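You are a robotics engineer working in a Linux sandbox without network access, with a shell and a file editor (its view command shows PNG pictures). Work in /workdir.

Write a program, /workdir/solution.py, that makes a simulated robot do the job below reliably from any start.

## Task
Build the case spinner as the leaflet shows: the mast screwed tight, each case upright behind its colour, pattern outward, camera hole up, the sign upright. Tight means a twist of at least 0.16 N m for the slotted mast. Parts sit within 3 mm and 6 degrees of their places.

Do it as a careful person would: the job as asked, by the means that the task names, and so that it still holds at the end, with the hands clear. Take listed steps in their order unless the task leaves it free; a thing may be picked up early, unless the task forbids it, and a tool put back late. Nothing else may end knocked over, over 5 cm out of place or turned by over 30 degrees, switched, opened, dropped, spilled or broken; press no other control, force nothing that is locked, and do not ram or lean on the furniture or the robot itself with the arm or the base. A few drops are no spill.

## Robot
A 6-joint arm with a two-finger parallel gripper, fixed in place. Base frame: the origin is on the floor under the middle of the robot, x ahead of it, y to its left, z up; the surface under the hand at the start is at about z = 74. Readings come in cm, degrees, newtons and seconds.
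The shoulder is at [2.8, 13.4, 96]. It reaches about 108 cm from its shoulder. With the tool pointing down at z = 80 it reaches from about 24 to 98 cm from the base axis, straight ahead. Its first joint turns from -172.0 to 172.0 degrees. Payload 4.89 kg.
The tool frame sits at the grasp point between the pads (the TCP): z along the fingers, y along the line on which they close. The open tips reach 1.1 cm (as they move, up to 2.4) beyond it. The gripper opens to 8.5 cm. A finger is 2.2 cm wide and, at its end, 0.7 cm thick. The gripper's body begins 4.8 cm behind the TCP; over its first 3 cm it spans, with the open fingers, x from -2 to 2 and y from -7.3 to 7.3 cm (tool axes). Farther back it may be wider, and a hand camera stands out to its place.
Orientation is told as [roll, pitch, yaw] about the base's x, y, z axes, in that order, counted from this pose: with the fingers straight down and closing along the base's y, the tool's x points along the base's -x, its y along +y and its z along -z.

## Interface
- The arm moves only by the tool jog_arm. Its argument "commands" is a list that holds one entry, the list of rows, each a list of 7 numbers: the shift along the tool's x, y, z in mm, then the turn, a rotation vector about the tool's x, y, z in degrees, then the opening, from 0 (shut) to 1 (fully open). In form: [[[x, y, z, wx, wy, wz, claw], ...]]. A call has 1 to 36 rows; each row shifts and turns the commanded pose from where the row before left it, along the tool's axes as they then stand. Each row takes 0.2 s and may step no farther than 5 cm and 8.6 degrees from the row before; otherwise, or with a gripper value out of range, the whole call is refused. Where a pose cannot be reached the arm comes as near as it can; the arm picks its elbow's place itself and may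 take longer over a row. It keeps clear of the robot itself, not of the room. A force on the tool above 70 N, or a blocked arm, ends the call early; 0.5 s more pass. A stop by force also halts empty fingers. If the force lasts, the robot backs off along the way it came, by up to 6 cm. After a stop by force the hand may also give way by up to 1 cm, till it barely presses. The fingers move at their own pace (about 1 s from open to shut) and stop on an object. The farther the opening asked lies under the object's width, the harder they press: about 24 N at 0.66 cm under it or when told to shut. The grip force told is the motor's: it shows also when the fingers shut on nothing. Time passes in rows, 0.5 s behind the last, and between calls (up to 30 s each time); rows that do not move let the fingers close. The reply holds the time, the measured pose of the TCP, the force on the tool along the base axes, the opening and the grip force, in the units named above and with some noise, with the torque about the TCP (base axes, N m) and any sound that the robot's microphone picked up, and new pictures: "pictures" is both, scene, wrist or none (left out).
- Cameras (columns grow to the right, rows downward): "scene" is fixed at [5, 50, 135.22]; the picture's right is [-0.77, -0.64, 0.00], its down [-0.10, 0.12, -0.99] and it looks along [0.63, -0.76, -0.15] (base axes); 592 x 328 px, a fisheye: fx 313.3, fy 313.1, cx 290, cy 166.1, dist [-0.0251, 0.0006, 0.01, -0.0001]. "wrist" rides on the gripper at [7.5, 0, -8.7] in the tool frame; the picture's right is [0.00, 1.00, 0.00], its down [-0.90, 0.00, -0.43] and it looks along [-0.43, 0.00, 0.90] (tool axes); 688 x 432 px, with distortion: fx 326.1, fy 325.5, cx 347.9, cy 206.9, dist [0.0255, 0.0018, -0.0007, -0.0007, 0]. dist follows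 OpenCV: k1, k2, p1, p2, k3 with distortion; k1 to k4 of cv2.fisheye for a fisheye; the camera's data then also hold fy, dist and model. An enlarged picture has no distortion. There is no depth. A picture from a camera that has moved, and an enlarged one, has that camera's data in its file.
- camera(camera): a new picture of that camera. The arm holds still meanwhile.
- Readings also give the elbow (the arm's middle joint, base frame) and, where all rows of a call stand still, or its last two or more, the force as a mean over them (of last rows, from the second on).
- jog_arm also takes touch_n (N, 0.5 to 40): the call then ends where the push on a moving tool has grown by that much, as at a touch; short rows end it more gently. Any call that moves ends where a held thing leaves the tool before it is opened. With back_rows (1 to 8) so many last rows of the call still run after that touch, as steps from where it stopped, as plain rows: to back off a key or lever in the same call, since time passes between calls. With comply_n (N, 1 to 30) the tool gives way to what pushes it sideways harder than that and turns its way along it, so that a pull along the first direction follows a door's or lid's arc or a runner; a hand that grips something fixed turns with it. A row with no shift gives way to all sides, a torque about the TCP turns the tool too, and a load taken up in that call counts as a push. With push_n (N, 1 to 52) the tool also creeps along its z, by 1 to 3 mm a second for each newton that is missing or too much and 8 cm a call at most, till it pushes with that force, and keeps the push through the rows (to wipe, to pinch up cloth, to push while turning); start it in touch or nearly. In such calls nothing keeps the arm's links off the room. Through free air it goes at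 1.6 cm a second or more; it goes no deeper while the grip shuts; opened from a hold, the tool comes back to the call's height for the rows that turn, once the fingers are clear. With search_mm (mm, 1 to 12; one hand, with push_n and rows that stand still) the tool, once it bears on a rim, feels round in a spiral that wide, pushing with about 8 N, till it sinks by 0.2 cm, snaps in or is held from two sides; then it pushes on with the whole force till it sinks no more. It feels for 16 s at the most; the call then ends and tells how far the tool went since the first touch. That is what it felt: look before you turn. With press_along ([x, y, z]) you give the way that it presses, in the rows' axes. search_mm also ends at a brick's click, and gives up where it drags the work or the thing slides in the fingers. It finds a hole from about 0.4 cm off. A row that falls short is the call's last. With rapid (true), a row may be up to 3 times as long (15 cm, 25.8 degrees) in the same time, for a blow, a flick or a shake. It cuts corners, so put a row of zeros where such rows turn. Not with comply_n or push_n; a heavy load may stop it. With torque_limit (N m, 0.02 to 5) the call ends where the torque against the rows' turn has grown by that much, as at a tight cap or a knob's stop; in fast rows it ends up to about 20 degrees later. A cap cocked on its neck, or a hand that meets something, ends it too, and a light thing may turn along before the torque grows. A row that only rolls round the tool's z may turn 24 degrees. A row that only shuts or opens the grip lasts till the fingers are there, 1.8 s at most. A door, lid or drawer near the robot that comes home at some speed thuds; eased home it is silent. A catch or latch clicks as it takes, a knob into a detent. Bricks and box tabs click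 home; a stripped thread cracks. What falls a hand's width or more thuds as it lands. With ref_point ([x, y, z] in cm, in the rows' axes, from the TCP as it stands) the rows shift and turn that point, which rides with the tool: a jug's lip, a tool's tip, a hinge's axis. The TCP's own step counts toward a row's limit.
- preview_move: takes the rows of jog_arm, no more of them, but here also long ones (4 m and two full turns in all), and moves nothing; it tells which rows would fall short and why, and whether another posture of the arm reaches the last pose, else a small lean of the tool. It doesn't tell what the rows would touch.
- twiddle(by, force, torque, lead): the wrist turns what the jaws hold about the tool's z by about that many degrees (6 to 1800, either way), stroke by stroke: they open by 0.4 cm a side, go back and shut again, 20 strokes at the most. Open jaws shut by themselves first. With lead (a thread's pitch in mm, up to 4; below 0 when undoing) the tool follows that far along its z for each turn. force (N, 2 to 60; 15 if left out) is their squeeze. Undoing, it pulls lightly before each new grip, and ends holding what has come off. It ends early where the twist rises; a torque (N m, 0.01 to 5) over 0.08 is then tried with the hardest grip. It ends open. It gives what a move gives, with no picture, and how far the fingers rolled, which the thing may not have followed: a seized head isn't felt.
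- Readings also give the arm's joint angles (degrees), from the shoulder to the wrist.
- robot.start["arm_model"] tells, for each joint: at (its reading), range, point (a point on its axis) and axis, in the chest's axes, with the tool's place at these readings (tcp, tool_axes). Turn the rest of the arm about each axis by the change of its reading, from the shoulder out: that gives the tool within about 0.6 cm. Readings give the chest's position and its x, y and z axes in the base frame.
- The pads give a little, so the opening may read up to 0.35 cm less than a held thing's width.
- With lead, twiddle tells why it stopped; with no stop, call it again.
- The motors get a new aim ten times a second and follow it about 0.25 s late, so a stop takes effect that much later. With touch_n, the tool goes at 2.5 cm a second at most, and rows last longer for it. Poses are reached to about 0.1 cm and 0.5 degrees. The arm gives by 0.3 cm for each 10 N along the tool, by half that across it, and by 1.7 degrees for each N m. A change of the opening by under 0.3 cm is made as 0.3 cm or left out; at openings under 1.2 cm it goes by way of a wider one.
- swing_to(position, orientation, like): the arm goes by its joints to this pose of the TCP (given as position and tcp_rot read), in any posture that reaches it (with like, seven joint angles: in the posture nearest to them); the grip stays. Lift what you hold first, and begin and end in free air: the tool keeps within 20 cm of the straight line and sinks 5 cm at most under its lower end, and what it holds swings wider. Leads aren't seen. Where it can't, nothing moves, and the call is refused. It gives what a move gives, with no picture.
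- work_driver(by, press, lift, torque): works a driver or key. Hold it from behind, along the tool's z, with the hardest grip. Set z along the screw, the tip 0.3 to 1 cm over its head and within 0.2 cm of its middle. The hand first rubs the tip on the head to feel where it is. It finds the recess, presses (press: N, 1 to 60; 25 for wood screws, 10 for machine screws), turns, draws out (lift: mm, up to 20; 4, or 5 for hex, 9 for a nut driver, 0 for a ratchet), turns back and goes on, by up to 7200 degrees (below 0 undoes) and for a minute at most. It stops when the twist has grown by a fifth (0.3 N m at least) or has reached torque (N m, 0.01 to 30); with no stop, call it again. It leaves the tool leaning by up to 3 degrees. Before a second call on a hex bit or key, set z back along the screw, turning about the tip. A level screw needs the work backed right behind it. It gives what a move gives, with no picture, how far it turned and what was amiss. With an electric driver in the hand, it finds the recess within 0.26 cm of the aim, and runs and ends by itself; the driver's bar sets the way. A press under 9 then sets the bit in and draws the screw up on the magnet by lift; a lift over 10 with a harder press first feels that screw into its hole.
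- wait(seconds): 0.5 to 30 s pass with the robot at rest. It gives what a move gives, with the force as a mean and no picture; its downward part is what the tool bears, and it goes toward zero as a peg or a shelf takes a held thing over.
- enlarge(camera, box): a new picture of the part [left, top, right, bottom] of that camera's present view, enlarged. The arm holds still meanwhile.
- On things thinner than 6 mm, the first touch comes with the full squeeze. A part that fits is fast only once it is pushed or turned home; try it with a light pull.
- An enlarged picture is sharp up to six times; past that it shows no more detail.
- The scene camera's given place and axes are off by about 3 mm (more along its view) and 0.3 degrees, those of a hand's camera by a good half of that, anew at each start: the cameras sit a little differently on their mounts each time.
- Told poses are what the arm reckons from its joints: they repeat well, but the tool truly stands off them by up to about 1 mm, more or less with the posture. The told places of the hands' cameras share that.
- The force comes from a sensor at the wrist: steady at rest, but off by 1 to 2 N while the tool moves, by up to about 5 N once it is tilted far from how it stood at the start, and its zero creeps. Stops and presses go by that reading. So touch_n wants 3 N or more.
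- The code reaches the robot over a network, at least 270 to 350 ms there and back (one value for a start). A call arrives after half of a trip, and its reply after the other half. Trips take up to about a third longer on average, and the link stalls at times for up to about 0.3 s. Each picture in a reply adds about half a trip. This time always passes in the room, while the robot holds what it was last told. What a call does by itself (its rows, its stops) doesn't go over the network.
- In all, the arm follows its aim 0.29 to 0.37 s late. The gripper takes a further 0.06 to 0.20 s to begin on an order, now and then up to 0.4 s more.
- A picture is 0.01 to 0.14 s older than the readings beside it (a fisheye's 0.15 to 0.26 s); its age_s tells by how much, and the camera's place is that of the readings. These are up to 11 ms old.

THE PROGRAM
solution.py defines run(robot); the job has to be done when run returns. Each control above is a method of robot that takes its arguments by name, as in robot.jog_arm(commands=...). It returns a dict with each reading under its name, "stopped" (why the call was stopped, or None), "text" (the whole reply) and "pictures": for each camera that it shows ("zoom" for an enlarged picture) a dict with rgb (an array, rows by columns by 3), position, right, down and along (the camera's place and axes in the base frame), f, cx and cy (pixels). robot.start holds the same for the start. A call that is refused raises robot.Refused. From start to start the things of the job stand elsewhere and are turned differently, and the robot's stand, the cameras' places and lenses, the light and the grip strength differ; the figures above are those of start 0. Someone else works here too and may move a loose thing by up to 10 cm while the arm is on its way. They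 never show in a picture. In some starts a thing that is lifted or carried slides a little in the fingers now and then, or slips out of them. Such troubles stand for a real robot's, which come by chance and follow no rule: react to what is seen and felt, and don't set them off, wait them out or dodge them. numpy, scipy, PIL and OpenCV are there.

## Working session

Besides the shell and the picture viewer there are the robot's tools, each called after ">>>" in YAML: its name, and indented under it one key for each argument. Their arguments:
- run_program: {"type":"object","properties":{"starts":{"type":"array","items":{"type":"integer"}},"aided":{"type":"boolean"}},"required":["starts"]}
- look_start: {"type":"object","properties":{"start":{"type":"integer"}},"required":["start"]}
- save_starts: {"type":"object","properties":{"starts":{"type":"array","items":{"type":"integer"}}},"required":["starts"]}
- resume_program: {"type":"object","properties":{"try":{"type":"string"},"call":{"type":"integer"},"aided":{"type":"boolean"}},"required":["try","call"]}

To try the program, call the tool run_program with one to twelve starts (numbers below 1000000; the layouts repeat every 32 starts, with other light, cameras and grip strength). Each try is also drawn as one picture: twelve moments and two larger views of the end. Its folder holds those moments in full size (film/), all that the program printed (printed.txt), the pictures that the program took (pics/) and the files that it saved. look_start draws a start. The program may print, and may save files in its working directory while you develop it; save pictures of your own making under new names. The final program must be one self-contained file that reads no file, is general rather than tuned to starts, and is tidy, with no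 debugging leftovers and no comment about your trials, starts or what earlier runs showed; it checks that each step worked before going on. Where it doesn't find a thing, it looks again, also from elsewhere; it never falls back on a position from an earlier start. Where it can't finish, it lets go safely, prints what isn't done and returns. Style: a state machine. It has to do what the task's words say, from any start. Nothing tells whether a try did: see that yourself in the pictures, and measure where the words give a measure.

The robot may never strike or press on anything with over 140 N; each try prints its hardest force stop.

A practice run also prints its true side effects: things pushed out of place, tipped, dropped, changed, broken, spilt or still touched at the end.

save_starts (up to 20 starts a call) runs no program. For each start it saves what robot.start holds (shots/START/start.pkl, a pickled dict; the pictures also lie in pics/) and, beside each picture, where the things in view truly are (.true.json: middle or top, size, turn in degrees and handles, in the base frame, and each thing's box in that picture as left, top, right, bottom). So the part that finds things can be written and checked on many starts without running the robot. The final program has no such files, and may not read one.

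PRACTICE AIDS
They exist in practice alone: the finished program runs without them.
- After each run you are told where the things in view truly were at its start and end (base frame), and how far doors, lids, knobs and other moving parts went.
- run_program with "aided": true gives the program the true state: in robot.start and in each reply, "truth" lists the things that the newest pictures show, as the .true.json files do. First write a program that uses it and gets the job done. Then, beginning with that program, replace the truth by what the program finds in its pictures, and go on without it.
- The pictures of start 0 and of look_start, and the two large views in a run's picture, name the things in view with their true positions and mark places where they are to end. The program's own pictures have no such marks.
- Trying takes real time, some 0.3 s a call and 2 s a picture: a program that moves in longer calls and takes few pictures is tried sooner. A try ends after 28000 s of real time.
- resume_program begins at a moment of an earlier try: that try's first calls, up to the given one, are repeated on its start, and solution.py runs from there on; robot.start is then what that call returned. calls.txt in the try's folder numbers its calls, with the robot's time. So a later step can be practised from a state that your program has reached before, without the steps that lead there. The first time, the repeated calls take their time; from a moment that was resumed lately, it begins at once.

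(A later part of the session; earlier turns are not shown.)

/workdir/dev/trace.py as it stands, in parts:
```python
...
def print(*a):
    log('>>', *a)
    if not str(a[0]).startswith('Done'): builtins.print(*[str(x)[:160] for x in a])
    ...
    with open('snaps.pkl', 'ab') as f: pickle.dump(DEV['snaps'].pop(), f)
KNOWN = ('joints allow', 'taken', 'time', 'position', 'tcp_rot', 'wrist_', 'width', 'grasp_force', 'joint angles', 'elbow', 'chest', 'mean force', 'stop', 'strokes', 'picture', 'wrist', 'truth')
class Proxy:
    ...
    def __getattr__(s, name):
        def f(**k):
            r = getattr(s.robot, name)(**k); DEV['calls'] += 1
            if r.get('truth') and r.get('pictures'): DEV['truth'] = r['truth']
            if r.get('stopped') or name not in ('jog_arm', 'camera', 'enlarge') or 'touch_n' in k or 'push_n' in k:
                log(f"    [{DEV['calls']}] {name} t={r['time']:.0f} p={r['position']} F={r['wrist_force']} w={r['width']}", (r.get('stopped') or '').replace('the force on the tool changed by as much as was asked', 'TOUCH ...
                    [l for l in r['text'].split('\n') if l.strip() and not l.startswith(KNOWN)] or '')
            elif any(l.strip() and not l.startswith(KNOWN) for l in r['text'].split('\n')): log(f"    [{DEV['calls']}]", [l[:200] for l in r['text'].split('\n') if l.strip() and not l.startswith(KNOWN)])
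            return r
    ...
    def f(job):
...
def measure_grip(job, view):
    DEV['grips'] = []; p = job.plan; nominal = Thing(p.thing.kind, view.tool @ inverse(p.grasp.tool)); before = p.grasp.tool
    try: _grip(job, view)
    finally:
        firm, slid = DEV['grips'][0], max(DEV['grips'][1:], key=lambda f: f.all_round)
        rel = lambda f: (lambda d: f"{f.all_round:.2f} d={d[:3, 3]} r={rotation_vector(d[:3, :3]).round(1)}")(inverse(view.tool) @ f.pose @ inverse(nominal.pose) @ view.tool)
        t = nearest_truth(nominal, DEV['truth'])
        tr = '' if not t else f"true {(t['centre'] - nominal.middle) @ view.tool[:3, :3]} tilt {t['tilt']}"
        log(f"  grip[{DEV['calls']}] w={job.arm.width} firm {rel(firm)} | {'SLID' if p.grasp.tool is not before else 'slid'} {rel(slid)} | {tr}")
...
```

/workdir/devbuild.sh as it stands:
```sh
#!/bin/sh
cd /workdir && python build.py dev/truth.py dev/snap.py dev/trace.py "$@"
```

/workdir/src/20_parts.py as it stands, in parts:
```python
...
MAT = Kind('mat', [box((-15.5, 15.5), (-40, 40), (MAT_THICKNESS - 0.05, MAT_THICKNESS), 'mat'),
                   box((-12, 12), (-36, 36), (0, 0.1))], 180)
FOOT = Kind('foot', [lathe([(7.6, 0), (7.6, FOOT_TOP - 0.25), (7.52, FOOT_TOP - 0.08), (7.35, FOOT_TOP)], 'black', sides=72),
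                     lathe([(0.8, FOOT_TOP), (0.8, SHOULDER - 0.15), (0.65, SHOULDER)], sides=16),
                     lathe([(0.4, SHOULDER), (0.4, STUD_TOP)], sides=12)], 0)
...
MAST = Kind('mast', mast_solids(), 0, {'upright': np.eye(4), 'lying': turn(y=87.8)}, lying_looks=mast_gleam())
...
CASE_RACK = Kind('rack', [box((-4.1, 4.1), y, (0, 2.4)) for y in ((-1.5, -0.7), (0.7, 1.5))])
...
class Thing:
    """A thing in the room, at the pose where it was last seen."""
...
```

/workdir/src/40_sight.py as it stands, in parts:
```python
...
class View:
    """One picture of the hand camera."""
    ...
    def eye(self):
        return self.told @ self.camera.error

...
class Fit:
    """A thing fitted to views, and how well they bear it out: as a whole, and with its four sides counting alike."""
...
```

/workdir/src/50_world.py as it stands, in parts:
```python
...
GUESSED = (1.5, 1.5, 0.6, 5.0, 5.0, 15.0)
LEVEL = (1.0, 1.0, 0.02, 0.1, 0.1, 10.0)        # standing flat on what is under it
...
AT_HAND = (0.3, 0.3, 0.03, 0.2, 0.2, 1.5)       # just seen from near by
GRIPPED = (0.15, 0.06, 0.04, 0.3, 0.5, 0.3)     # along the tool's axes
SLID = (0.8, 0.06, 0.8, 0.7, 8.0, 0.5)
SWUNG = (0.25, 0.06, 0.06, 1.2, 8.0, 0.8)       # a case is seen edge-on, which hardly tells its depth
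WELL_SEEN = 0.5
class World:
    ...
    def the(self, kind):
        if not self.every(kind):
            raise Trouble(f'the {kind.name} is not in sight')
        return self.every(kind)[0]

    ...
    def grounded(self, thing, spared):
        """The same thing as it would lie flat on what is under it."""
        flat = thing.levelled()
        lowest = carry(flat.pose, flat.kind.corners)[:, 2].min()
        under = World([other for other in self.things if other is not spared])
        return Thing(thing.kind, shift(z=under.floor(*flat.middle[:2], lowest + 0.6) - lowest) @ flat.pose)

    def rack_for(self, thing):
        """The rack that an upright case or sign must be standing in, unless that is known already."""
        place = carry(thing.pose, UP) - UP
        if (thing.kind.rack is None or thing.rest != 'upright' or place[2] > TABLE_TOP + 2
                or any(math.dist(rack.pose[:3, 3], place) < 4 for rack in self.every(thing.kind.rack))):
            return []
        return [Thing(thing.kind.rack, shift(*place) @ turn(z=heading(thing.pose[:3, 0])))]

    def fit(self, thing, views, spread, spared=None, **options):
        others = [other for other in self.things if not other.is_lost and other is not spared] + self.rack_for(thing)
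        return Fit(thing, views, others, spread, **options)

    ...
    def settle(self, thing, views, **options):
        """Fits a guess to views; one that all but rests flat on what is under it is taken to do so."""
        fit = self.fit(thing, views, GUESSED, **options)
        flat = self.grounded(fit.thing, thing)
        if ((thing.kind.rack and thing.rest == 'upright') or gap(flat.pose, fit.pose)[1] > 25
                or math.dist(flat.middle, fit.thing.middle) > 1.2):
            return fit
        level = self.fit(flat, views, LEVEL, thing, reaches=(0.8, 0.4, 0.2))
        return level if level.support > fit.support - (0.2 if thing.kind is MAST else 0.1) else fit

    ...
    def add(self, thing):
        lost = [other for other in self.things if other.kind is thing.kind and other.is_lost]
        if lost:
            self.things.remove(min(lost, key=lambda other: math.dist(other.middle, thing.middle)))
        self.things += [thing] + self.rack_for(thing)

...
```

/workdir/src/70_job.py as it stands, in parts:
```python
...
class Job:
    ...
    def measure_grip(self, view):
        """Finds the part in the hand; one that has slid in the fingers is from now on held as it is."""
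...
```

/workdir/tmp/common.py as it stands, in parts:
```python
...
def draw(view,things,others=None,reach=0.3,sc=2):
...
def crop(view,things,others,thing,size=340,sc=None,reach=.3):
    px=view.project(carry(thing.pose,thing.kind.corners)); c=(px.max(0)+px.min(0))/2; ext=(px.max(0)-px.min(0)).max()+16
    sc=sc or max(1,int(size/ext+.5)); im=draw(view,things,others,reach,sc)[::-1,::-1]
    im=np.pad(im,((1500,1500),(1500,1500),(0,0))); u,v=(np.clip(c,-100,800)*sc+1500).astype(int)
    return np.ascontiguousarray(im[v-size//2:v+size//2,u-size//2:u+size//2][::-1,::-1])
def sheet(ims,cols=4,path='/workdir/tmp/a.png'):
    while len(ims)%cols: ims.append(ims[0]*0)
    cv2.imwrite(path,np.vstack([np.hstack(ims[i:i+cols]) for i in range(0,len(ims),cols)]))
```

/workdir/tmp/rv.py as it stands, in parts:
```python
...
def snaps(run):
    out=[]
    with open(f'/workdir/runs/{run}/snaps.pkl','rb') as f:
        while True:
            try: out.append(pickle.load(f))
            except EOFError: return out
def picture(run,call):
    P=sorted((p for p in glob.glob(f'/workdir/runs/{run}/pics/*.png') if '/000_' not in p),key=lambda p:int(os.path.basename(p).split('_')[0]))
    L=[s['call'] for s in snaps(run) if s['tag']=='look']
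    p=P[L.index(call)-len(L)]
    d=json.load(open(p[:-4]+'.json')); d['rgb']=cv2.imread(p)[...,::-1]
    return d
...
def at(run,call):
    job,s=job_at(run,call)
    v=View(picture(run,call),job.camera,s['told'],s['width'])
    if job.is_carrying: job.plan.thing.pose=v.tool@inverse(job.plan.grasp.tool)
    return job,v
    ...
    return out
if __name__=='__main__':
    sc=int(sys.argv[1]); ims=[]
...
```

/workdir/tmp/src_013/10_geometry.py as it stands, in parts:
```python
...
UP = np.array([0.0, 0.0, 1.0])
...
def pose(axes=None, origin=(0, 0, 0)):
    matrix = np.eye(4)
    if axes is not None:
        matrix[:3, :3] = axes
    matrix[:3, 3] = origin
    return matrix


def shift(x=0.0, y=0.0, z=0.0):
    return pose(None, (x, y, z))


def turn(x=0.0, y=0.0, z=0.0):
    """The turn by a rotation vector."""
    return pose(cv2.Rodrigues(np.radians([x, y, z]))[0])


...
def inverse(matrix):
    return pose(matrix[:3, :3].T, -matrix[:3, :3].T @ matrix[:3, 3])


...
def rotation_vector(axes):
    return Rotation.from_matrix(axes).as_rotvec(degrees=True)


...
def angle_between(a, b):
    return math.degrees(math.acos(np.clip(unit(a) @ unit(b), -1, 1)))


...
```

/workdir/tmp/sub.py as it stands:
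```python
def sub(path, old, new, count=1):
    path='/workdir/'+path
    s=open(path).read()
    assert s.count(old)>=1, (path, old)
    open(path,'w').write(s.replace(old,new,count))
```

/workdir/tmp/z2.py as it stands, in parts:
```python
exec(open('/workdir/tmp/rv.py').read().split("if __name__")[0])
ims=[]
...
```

```bash
cd /workdir && cat > tmp/g1.py <<'E'
exec(open('/workdir/tmp/rv.py').read().split("if __name__")[0])
# settle on earlier REACH looks; grip measures on earlier in-hand looks
for a in '013_start17:28 013_start7:81 013_start7:211 013_start4:130'.split():
    run,call=a.split(':'); call=int(call); L=[s['call'] for s in snaps(run) if s['tag']=='look']; i=L.index(call)
    job,v=at(run,call); v0=View(picture(run,L[i-1]),job.camera,*[[s[k] for s in snaps(run) if s['call']==L[i-1] and s['tag']=='look'][0] for k in ('told','width')])
    th=job.plan.thing; f=job.world.settle(th,[v0,v]); g=job.world.fit(th,[v0,v],GUESSED)
    print(a,th.kind.name,'settled %.2f'%f.support,f.thing.middle,'%.1f'%angle_between(f.pose[:3,2],UP),'free %.2f'%g.support,g.thing.middle,'%.1f'%angle_between(g.pose[:3,2],UP))
for a in '013_start0:234 013_start7:265 013_start4:239 013_start17:237 013_start22:252 013_start22:282 013_start22:370 013_start22:399 013_start22:405 013_start7:89 013_start7:220 013_start7:144'.split():
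    run,call=a.split(':'); job,view=at(run,int(call)); thing=job.plan.thing; plan=job.plan
    guesses = [Thing(thing.kind, view.tool @ turn(y=swing) @ inverse(plan.grasp.tool)) for swing in (0, -10, 10)]
    firm = job.world.fit(guesses[0], [view], GRIPPED, thing, frame=view.tool, reaches=(0.3, 0.15, 0.1))
    S=[job.world.fit(guess, [view], SWUNG if thing.kind.rack is CASE_RACK else SLID, thing, frame=view.tool,reaches=(1.5, 0.8, 0.4, 0.2, 0.1)) for guess in guesses]
    rel = lambda f: (lambda d: f"{f.all_round:.2f} d={d[:3, 3]} r={rotation_vector(d[:3, :3]).round(1)}")(inverse(view.tool) @ f.pose @ inverse(guesses[0].pose) @ view.tool)
    print(a,thing.kind.name,rel(firm),'|',rel(max(S,key=lambda f:f.all_round)),[round(f.all_round,2) for f in S])
E
OMP_NUM_THREADS=1 python tmp/g1.py | sed 's/np.float64//g'
```

```text
013_start17:28 ring settled 0.75 [85.03  3.34 75.04] 0.0 free 0.84 [85.05  3.31 75.2 ] 8.3
013_start7:81 collar settled 0.82 [62.85 18.48 75.24] 0.0 free 0.71 [62.98 18.44 75.24] 16.4
013_start7:211 holder settled 0.79 [ 65.17 -12.47  77.38] 1.2 free 0.79 [ 65.17 -12.47  77.38] 1.2
013_start4:130 holder settled 0.71 [53.4   4.72 77.78] 0.0 free 0.81 [53.41  4.72 77.76] 1.9
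013_start0:234 green case 0.64 d=[0.02 0.07 0.  ] r=[-0.2  0.1 -0.2] | 0.62 d=[-0.04  0.01  0.  ] r=[-0.5  0.7 -0.8] [(0.62), (0.6), (0.5)]
013_start7:265 green case 0.57 d=[0.01 0.07 0.  ] r=[-0.1  0.1 -0.2] | 0.62 d=[-0.02  0.03  0.  ] r=[-0.4 -0.8 -0.7] [(0.62), (0.55), (0.36)]
013_start4:239 green case 0.60 d=[-0.02  0.11  0.  ] r=[ 0.   0.  -0.4] | 0.61 d=[-0.03  0.04  0.01] r=[-0.8 -0.5 -1.4] [(0.61), (0.61), (0.38)]
013_start17:237 green case 0.63 d=[-0.01  0.06  0.  ] r=[-0.4 -0.  -0.1] | 0.56 d=[ 0.   -0.01  0.02] r=[-1.3 -5.6 -0.5] [(0.54), (0.56), (0.4)]
013_start22:252 pink case 0.70 d=[0.08 0.07 0.01] r=[-0.3  0.2 -0.2] | 0.76 d=[-0.03 -0.    0.01] r=[-0.8  0.9 -0.9] [(0.76), (0.76), (0.41)]
013_start22:282 blue case 0.57 d=[ 0.05 -0.12  0.01] r=[0.2 0.1 0.3] | 0.58 d=[ 0.06 -0.02  0.02] r=[1.7 0.2 1.2] [(0.58), (0.45), (0.39)]
013_start22:370 orange case 0.51 d=[0.02 0.07 0.  ] r=[-0.2  0.1 -0.2] | 0.66 d=[-0.02  0.    0.01] r=[-0.8  1.3 -1.1] [(0.66), (0.54), (0.39)]
013_start22:399 orange case 0.47 d=[0.03 0.15 0.  ] r=[-0.3  0.1 -0.2] | 0.75 d=[0.1  0.04 0.07] r=[-1.7 -2.3 -1.6] [(0.72), (0.75), (0.37)]
013_start22:405 orange case 0.46 d=[0.02 0.12 0.  ] r=[-0.4  0.1 -0.1] | 0.81 d=[ 0.04 -0.03  0.02] r=[-1.8 -3.8 -0.2] [(0.81), (0.78), (0.62)]
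013_start7:89 collar 0.63 d=[ 0.21 -0.04  0.01] r=[0.  0.1 0. ] | 0.83 d=[ 0.57 -0.03  0.4 ] r=[  0.2 -13.7  -0. ] [(0.83), (0.83), (0.8)]
013_start7:220 holder 0.74 d=[-0.19 -0.03 -0.01] r=[ 0.1 -0.2 -0.1] | 0.86 d=[-0.08 -0.03 -0.42] r=[ 0.  -0.2 -0.1] [(0.86), (0.86), (0.82)]
013_start7:144 holder 0.85 d=[ 0.05 -0.03 -0.01] r=[ 0.  -0.6  0.1] | 0.85 d=[ 0.02 -0.04  0.22] r=[ 0.1 -2.   0. ] [(0.85), (0.85), (0.85)]
```

```bash
cd /workdir && sed -i 's/^GRIPPED = (0.15, 0.06, 0.04, 0.3, 0.5, 0.3)/GRIPPED = (0.15, 0.06, 0.04, 1.0, 0.5, 1.0)/; s/^SLID = (0.8, 0.06, 0.8, 0.7, 8.0, 0.5)/SLID = (0.8, 0.06, 0.8, 1.0, 8.0, 1.0)/; s/^SWUNG = (0.25, 0.06, 0.06, 1.2, 8.0, 0.8)/SWUNG = (0.25, 0.06, 0.06, 1.0, 8.0, 1.0)/' src/50_world.py && OMP_NUM_THREADS=1 python - <<'E'
exec(open('/workdir/tmp/rv.py').read().split("if __name__")[0])
run,call='013_start7',211; L=[s['call'] for s in snaps(run) if s['tag']=='look']; i=L.index(call)
job,v=at(run,call); v0=View(picture(run,L[i-1]),job.camera,*[[s[k] for s in snaps(run) if s['call']==L[i-1] and s['tag']=='look'][0] for k in ('told','width')])
th=job.plan.thing; W=job.world; g=W.fit(th,[v0,v],GUESSED); flat=W.grounded(g.thing,th); l=W.fit(flat,[v0,v],LEVEL,th,reaches=(.8,.4,.2))
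print(th.middle,g.support,g.thing.middle,flat.middle,l.support,l.thing.middle,W.the(MAT).pose[2,3],W.the(FOOT).pose[:3,3])
O=[t for t in W.things if t is not th]
ims=[crop(x,[f.thing],O+[f.thing],f.thing,340) for f in (g,l) for x in (v0,v)]
for a in '013_start0:234 013_start17:237 013_start22:282 013_start22:370'.split():
    run,call=a.split(':'); job,view=at(run,int(call)); thing=job.plan.thing
    f=job.world.fit(thing,[view],GRIPPED,frame=view.tool,reaches=(0.4,.2,.1)); O=[t for t in job.world.things if t is not thing]
    im=draw(view,[f.thing],O+[f.thing],reach=.1,sc=2)[:680,688-170:688+170]; ims+= [im]
cv2.imwrite('tmp/a.png',np.vstack([np.hstack(ims[:4]),np.hstack(ims[4:])]))
E
```

```text
[ 65.08 -12.51  77.76] 0.7915033851639793 [ 65.17 -12.47  77.38] [ 65.17 -12.47  77.79] 0.6595094645336524 [ 65.17 -12.46  77.8 ] 73.99284036069898 [69.67  6.6  74.77]
```

View /workdir/tmp/a.png

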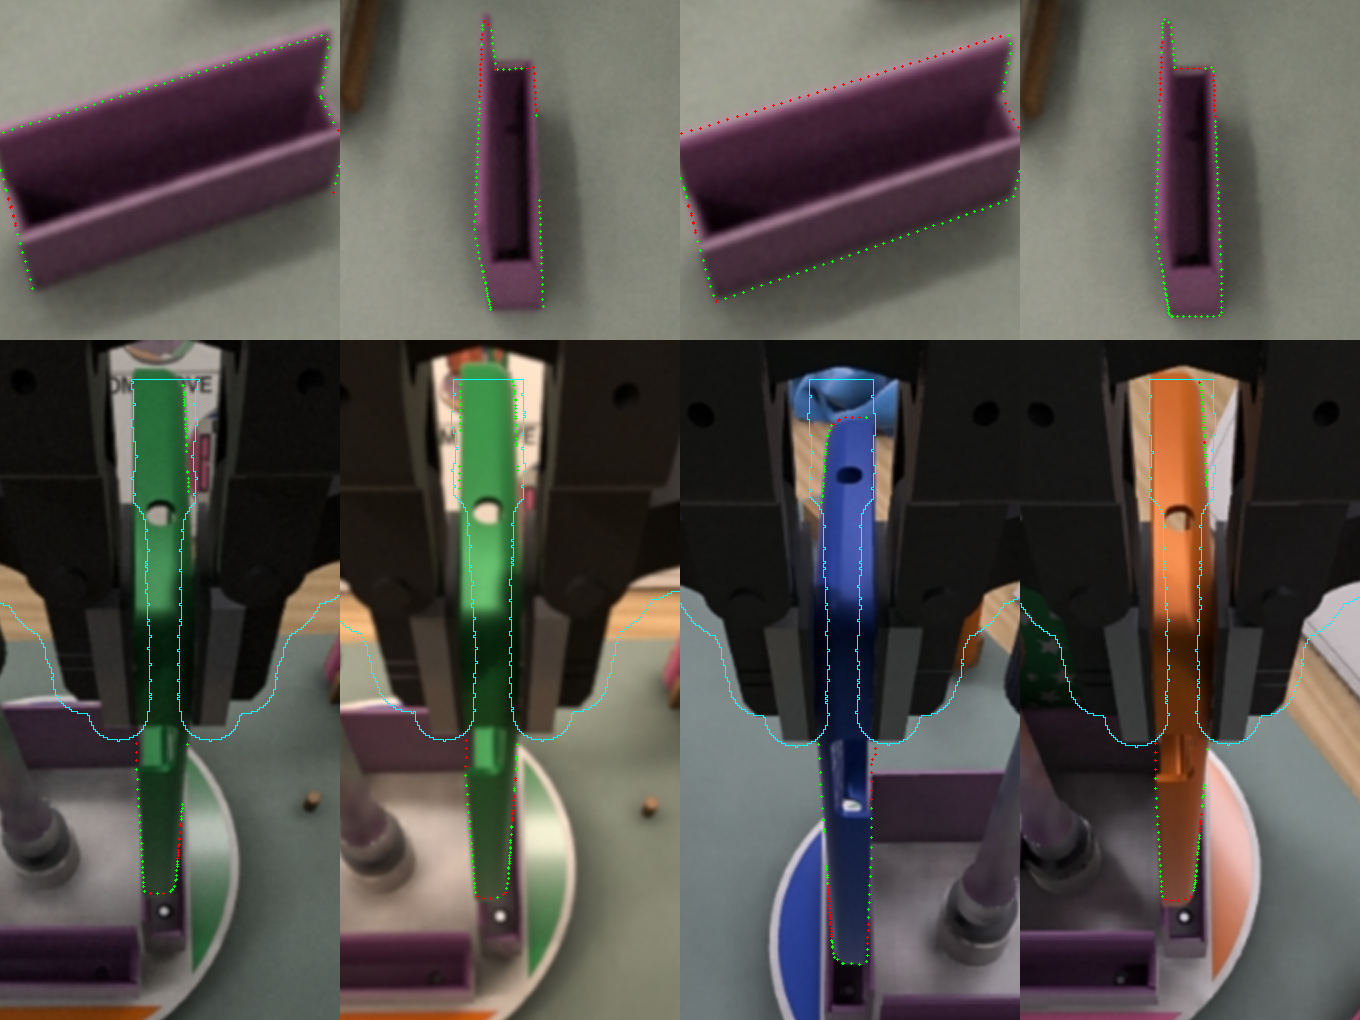

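```bash
cd /workdir && cat > tmp/ed.py <<'E'
exec(open('/workdir/tmp/sub.py').read())
P='src/50_world.py'
sub(P,'''        others = [other for other in self.things if not other.is_lost and other is not spared] + self.rack_for(thing)
        return Fit(thing, views, others, spread, **options)''','''        others = [other for other in self.things if not other.is_lost and other is not spared and other.kind is not MAT]
        return Fit(thing, views, others + self.rack_for(thing), spread, **options)''')
sub(P,"(0.2 if thing.kind is MAST else 0.1)","(0.2 if thing.kind is MAST else 0.13)")
sub('src/70_job.py',"GRIPPED, thing, frame=view.tool, reaches=(0.3, 0.15, 0.1)","GRIPPED, thing, frame=view.tool, reaches=(0.4, 0.2, 0.1)")
E
python tmp/ed.py; cat > tmp/g2.py <<'E'
exec(open('/workdir/tmp/rv.py').read().split("if __name__")[0])
import collections
R=collections.defaultdict(list)
PERT=dict(none=np.eye(4),z5=shift(z=.5),x4=shift(x=.4),xm4=shift(x=-.4),p4=turn(y=4),pm4=turn(y=-4),p12=turn(y=12),pm12=turn(y=-12))
for run in sys.argv[2:]:
  seen=set()
  for s in snaps(run):
    if s['tag']!='look' or not s['carrying'] or s['step'] is None or s['step'] in seen: continue
    seen.add(s['step']); job,view=at(run,s['call']); th=job.plan.thing; kind=th.kind.name.split()[-1]
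    if sys.argv[1]!='all' and kind not in sys.argv[1]: continue
    job.step=None; g0=job.plan.grasp.tool; job.measure_grip(view); ref=th.pose; g1=job.plan.grasp.tool
    R[kind,'none'].append(float(g1 is not g0))
    for n,p in list(PERT.items())[1:]:
        job.plan.grasp.tool=g1@p; job.measure_grip(view); d=(th.pose-ref)[:3,3]; R[kind,n].append(round(math.hypot(*d[:2]),2))
for k,v in R.items(): print(k,v)
E
(OMP_NUM_THREADS=1 python tmp/g2.py all 013_start0 013_start4 013_start17 > tmp/o1.txt & OMP_NUM_THREADS=1 python tmp/g2.py case 013_start22 013_start18 013_start7 > tmp/o2.txt; wait); cat tmp/o1.txt tmp/o2.txt
```

```text
('ring', 'none') [0.0, 0.0, 0.0]
('ring', 'z5') [0.01, 0.02, 0.16]
('ring', 'x4') [0.01, 0.01, 0.16]
('ring', 'xm4') [0.01, 0.01, 0.01]
('ring', 'p4') [0.06, 0.06, 0.05]
('ring', 'pm4') [0.01, 0.03, 0.16]
('ring', 'p12') [0.03, 0.01, 0.17]
('ring', 'pm12') [0.0, 0.02, 0.15]
('disc', 'none') [0.0, 0.0, 0.0]
('disc', 'z5') [0.01, 0.0, 0.01]
('disc', 'x4') [0.0, 0.0, 0.0]
('disc', 'xm4') [0.0, 0.0, 0.0]
('disc', 'p4') [0.01, 0.0, 0.01]
('disc', 'pm4') [0.01, 0.0, 0.0]
('disc', 'p12') [0.01, 0.0, 0.01]
('disc', 'pm12') [0.01, 0.0, 0.01]
('collar', 'none') [0.0, 0.0, 0.0]
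('collar', 'z5') [0.09, 0.02, 0.06]
('collar', 'x4') [0.01, 0.01, 0.01]
('collar', 'xm4') [0.01, 0.01, 0.01]
('collar', 'p4') [0.04, 0.03, 0.02]
('collar', 'pm4') [0.05, 0.03, 0.04]
('collar', 'p12') [0.08, 0.13, 0.16]
('collar', 'pm12') [0.14, 0.04, 0.0]
('mast', 'none') [0.0, 0.0, 0.0]
('mast', 'z5') [0.01, 0.04, 0.02]
('mast', 'x4') [0.01, 0.04, 0.02]
('mast', 'xm4') [0.0, 0.0, 0.0]
('mast', 'p4') [0.01, 0.04, 0.02]
('mast', 'pm4') [0.01, 0.47, 0.95]
('mast', 'p12') [0.01, 0.04, 0.02]
('mast', 'pm12') [0.01, 0.04, 0.02]
('holder', 'none') [0.0, 0.0, 0.0, 0.0, 1.0, 0.0, 0.0, 0.0, 0.0, 0.0, 0.0, 0.0]
('holder', 'z5') [0.36, 0.37, 0.25, 0.06, 0.03, 0.36, 0.28, 0.26, 0.36, 0.37, 0.25, 0.02]
('holder', 'x4') [0.03, 0.05, 0.04, 0.01, 0.01, 0.05, 0.11, 0.0, 0.01, 0.07, 0.01, 0.0]
('holder', 'xm4') [0.01, 0.01, 0.02, 0.0, 0.01, 0.01, 0.08, 0.19, 0.01, 0.08, 0.01, 0.01]
('holder', 'p4') [0.01, 0.03, 0.18, 0.09, 0.01, 0.05, 0.12, 0.11, 0.02, 0.07, 0.12, 0.12]
('holder', 'pm4') [0.01, 0.04, 0.17, 0.15, 0.01, 0.06, 0.16, 0.15, 0.04, 0.07, 0.14, 0.03]
('holder', 'p12') [0.01, 0.05, 0.19, 0.08, 0.01, 0.05, 0.14, 0.13, 0.07, 0.08, 0.01, 0.12]
('holder', 'pm12') [0.01, 0.02, 0.27, 0.02, 0.0, 0.01, 0.08, 0.18, 0.06, 0.08, 0.07, 0.13]
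('case', 'none') [0.0, 0.0, 0.0]
('case', 'z5') [0.07, 0.04, 0.08]
('case', 'x4') [0.42, 0.27, 0.52]
('case', 'xm4') [0.16, 0.43, 0.23]
('case', 'p4') [0.99, 0.82, 0.05]
('case', 'pm4') [0.78, 0.04, 0.89]
('case', 'p12') [0.08, 0.17, 3.27]
('case', 'pm12') [0.1, 0.12, 1.18]
('case', 'none') [0.0, 0.0, 0.0, 0.0, 0.0, 0.0]
('case', 'z5') [0.09, 0.15, 0.11, 0.36, 0.0, 0.06]
('case', 'x4') [0.06, 0.16, 0.16, 0.29, 0.43, 0.3]
('case', 'xm4') [0.04, 1.32, 0.09, 0.23, 0.23, 0.22]
('case', 'p4') [0.03, 0.16, 0.05, 0.22, 0.95, 0.97]
('case', 'pm4') [0.03, 0.17, 0.05, 0.24, 0.6, 0.87]
('case', 'p12') [0.04, 1.12, 0.04, 0.1, 0.54, 3.01]
('case', 'pm12') [0.04, 0.17, 0.04, 0.25, 0.49, 0.22]
```

```bash
cd /workdir && sed -i "s/^KNOWN = ('joints allow',/KNOWN = ('joints allow', 'joints allow a turn', 'fingers rolled',/" dev/trace.py && grep -n "joints allow" dev/trace.py | cut -c1-80; python - <<'E'
exec(open('/workdir/tmp/sub.py').read())
sub('dev/trace.py',"not l.startswith(KNOWN)] or '')","not l.strip().startswith(KNOWN)] or '')")
s=open('/workdir/dev/trace.py').read().replace("not l.startswith(KNOWN)","not l.strip().startswith(KNOWN)"); open('/workdir/dev/trace.py','w').write(s)
E
./devbuild.sh && python -c "import ast;ast.parse(open('solution.py').read())"
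```

```text
12:KNOWN = ('joints allow', 'joints allow a turn', 'fingers rolled', 'taken', 't
```

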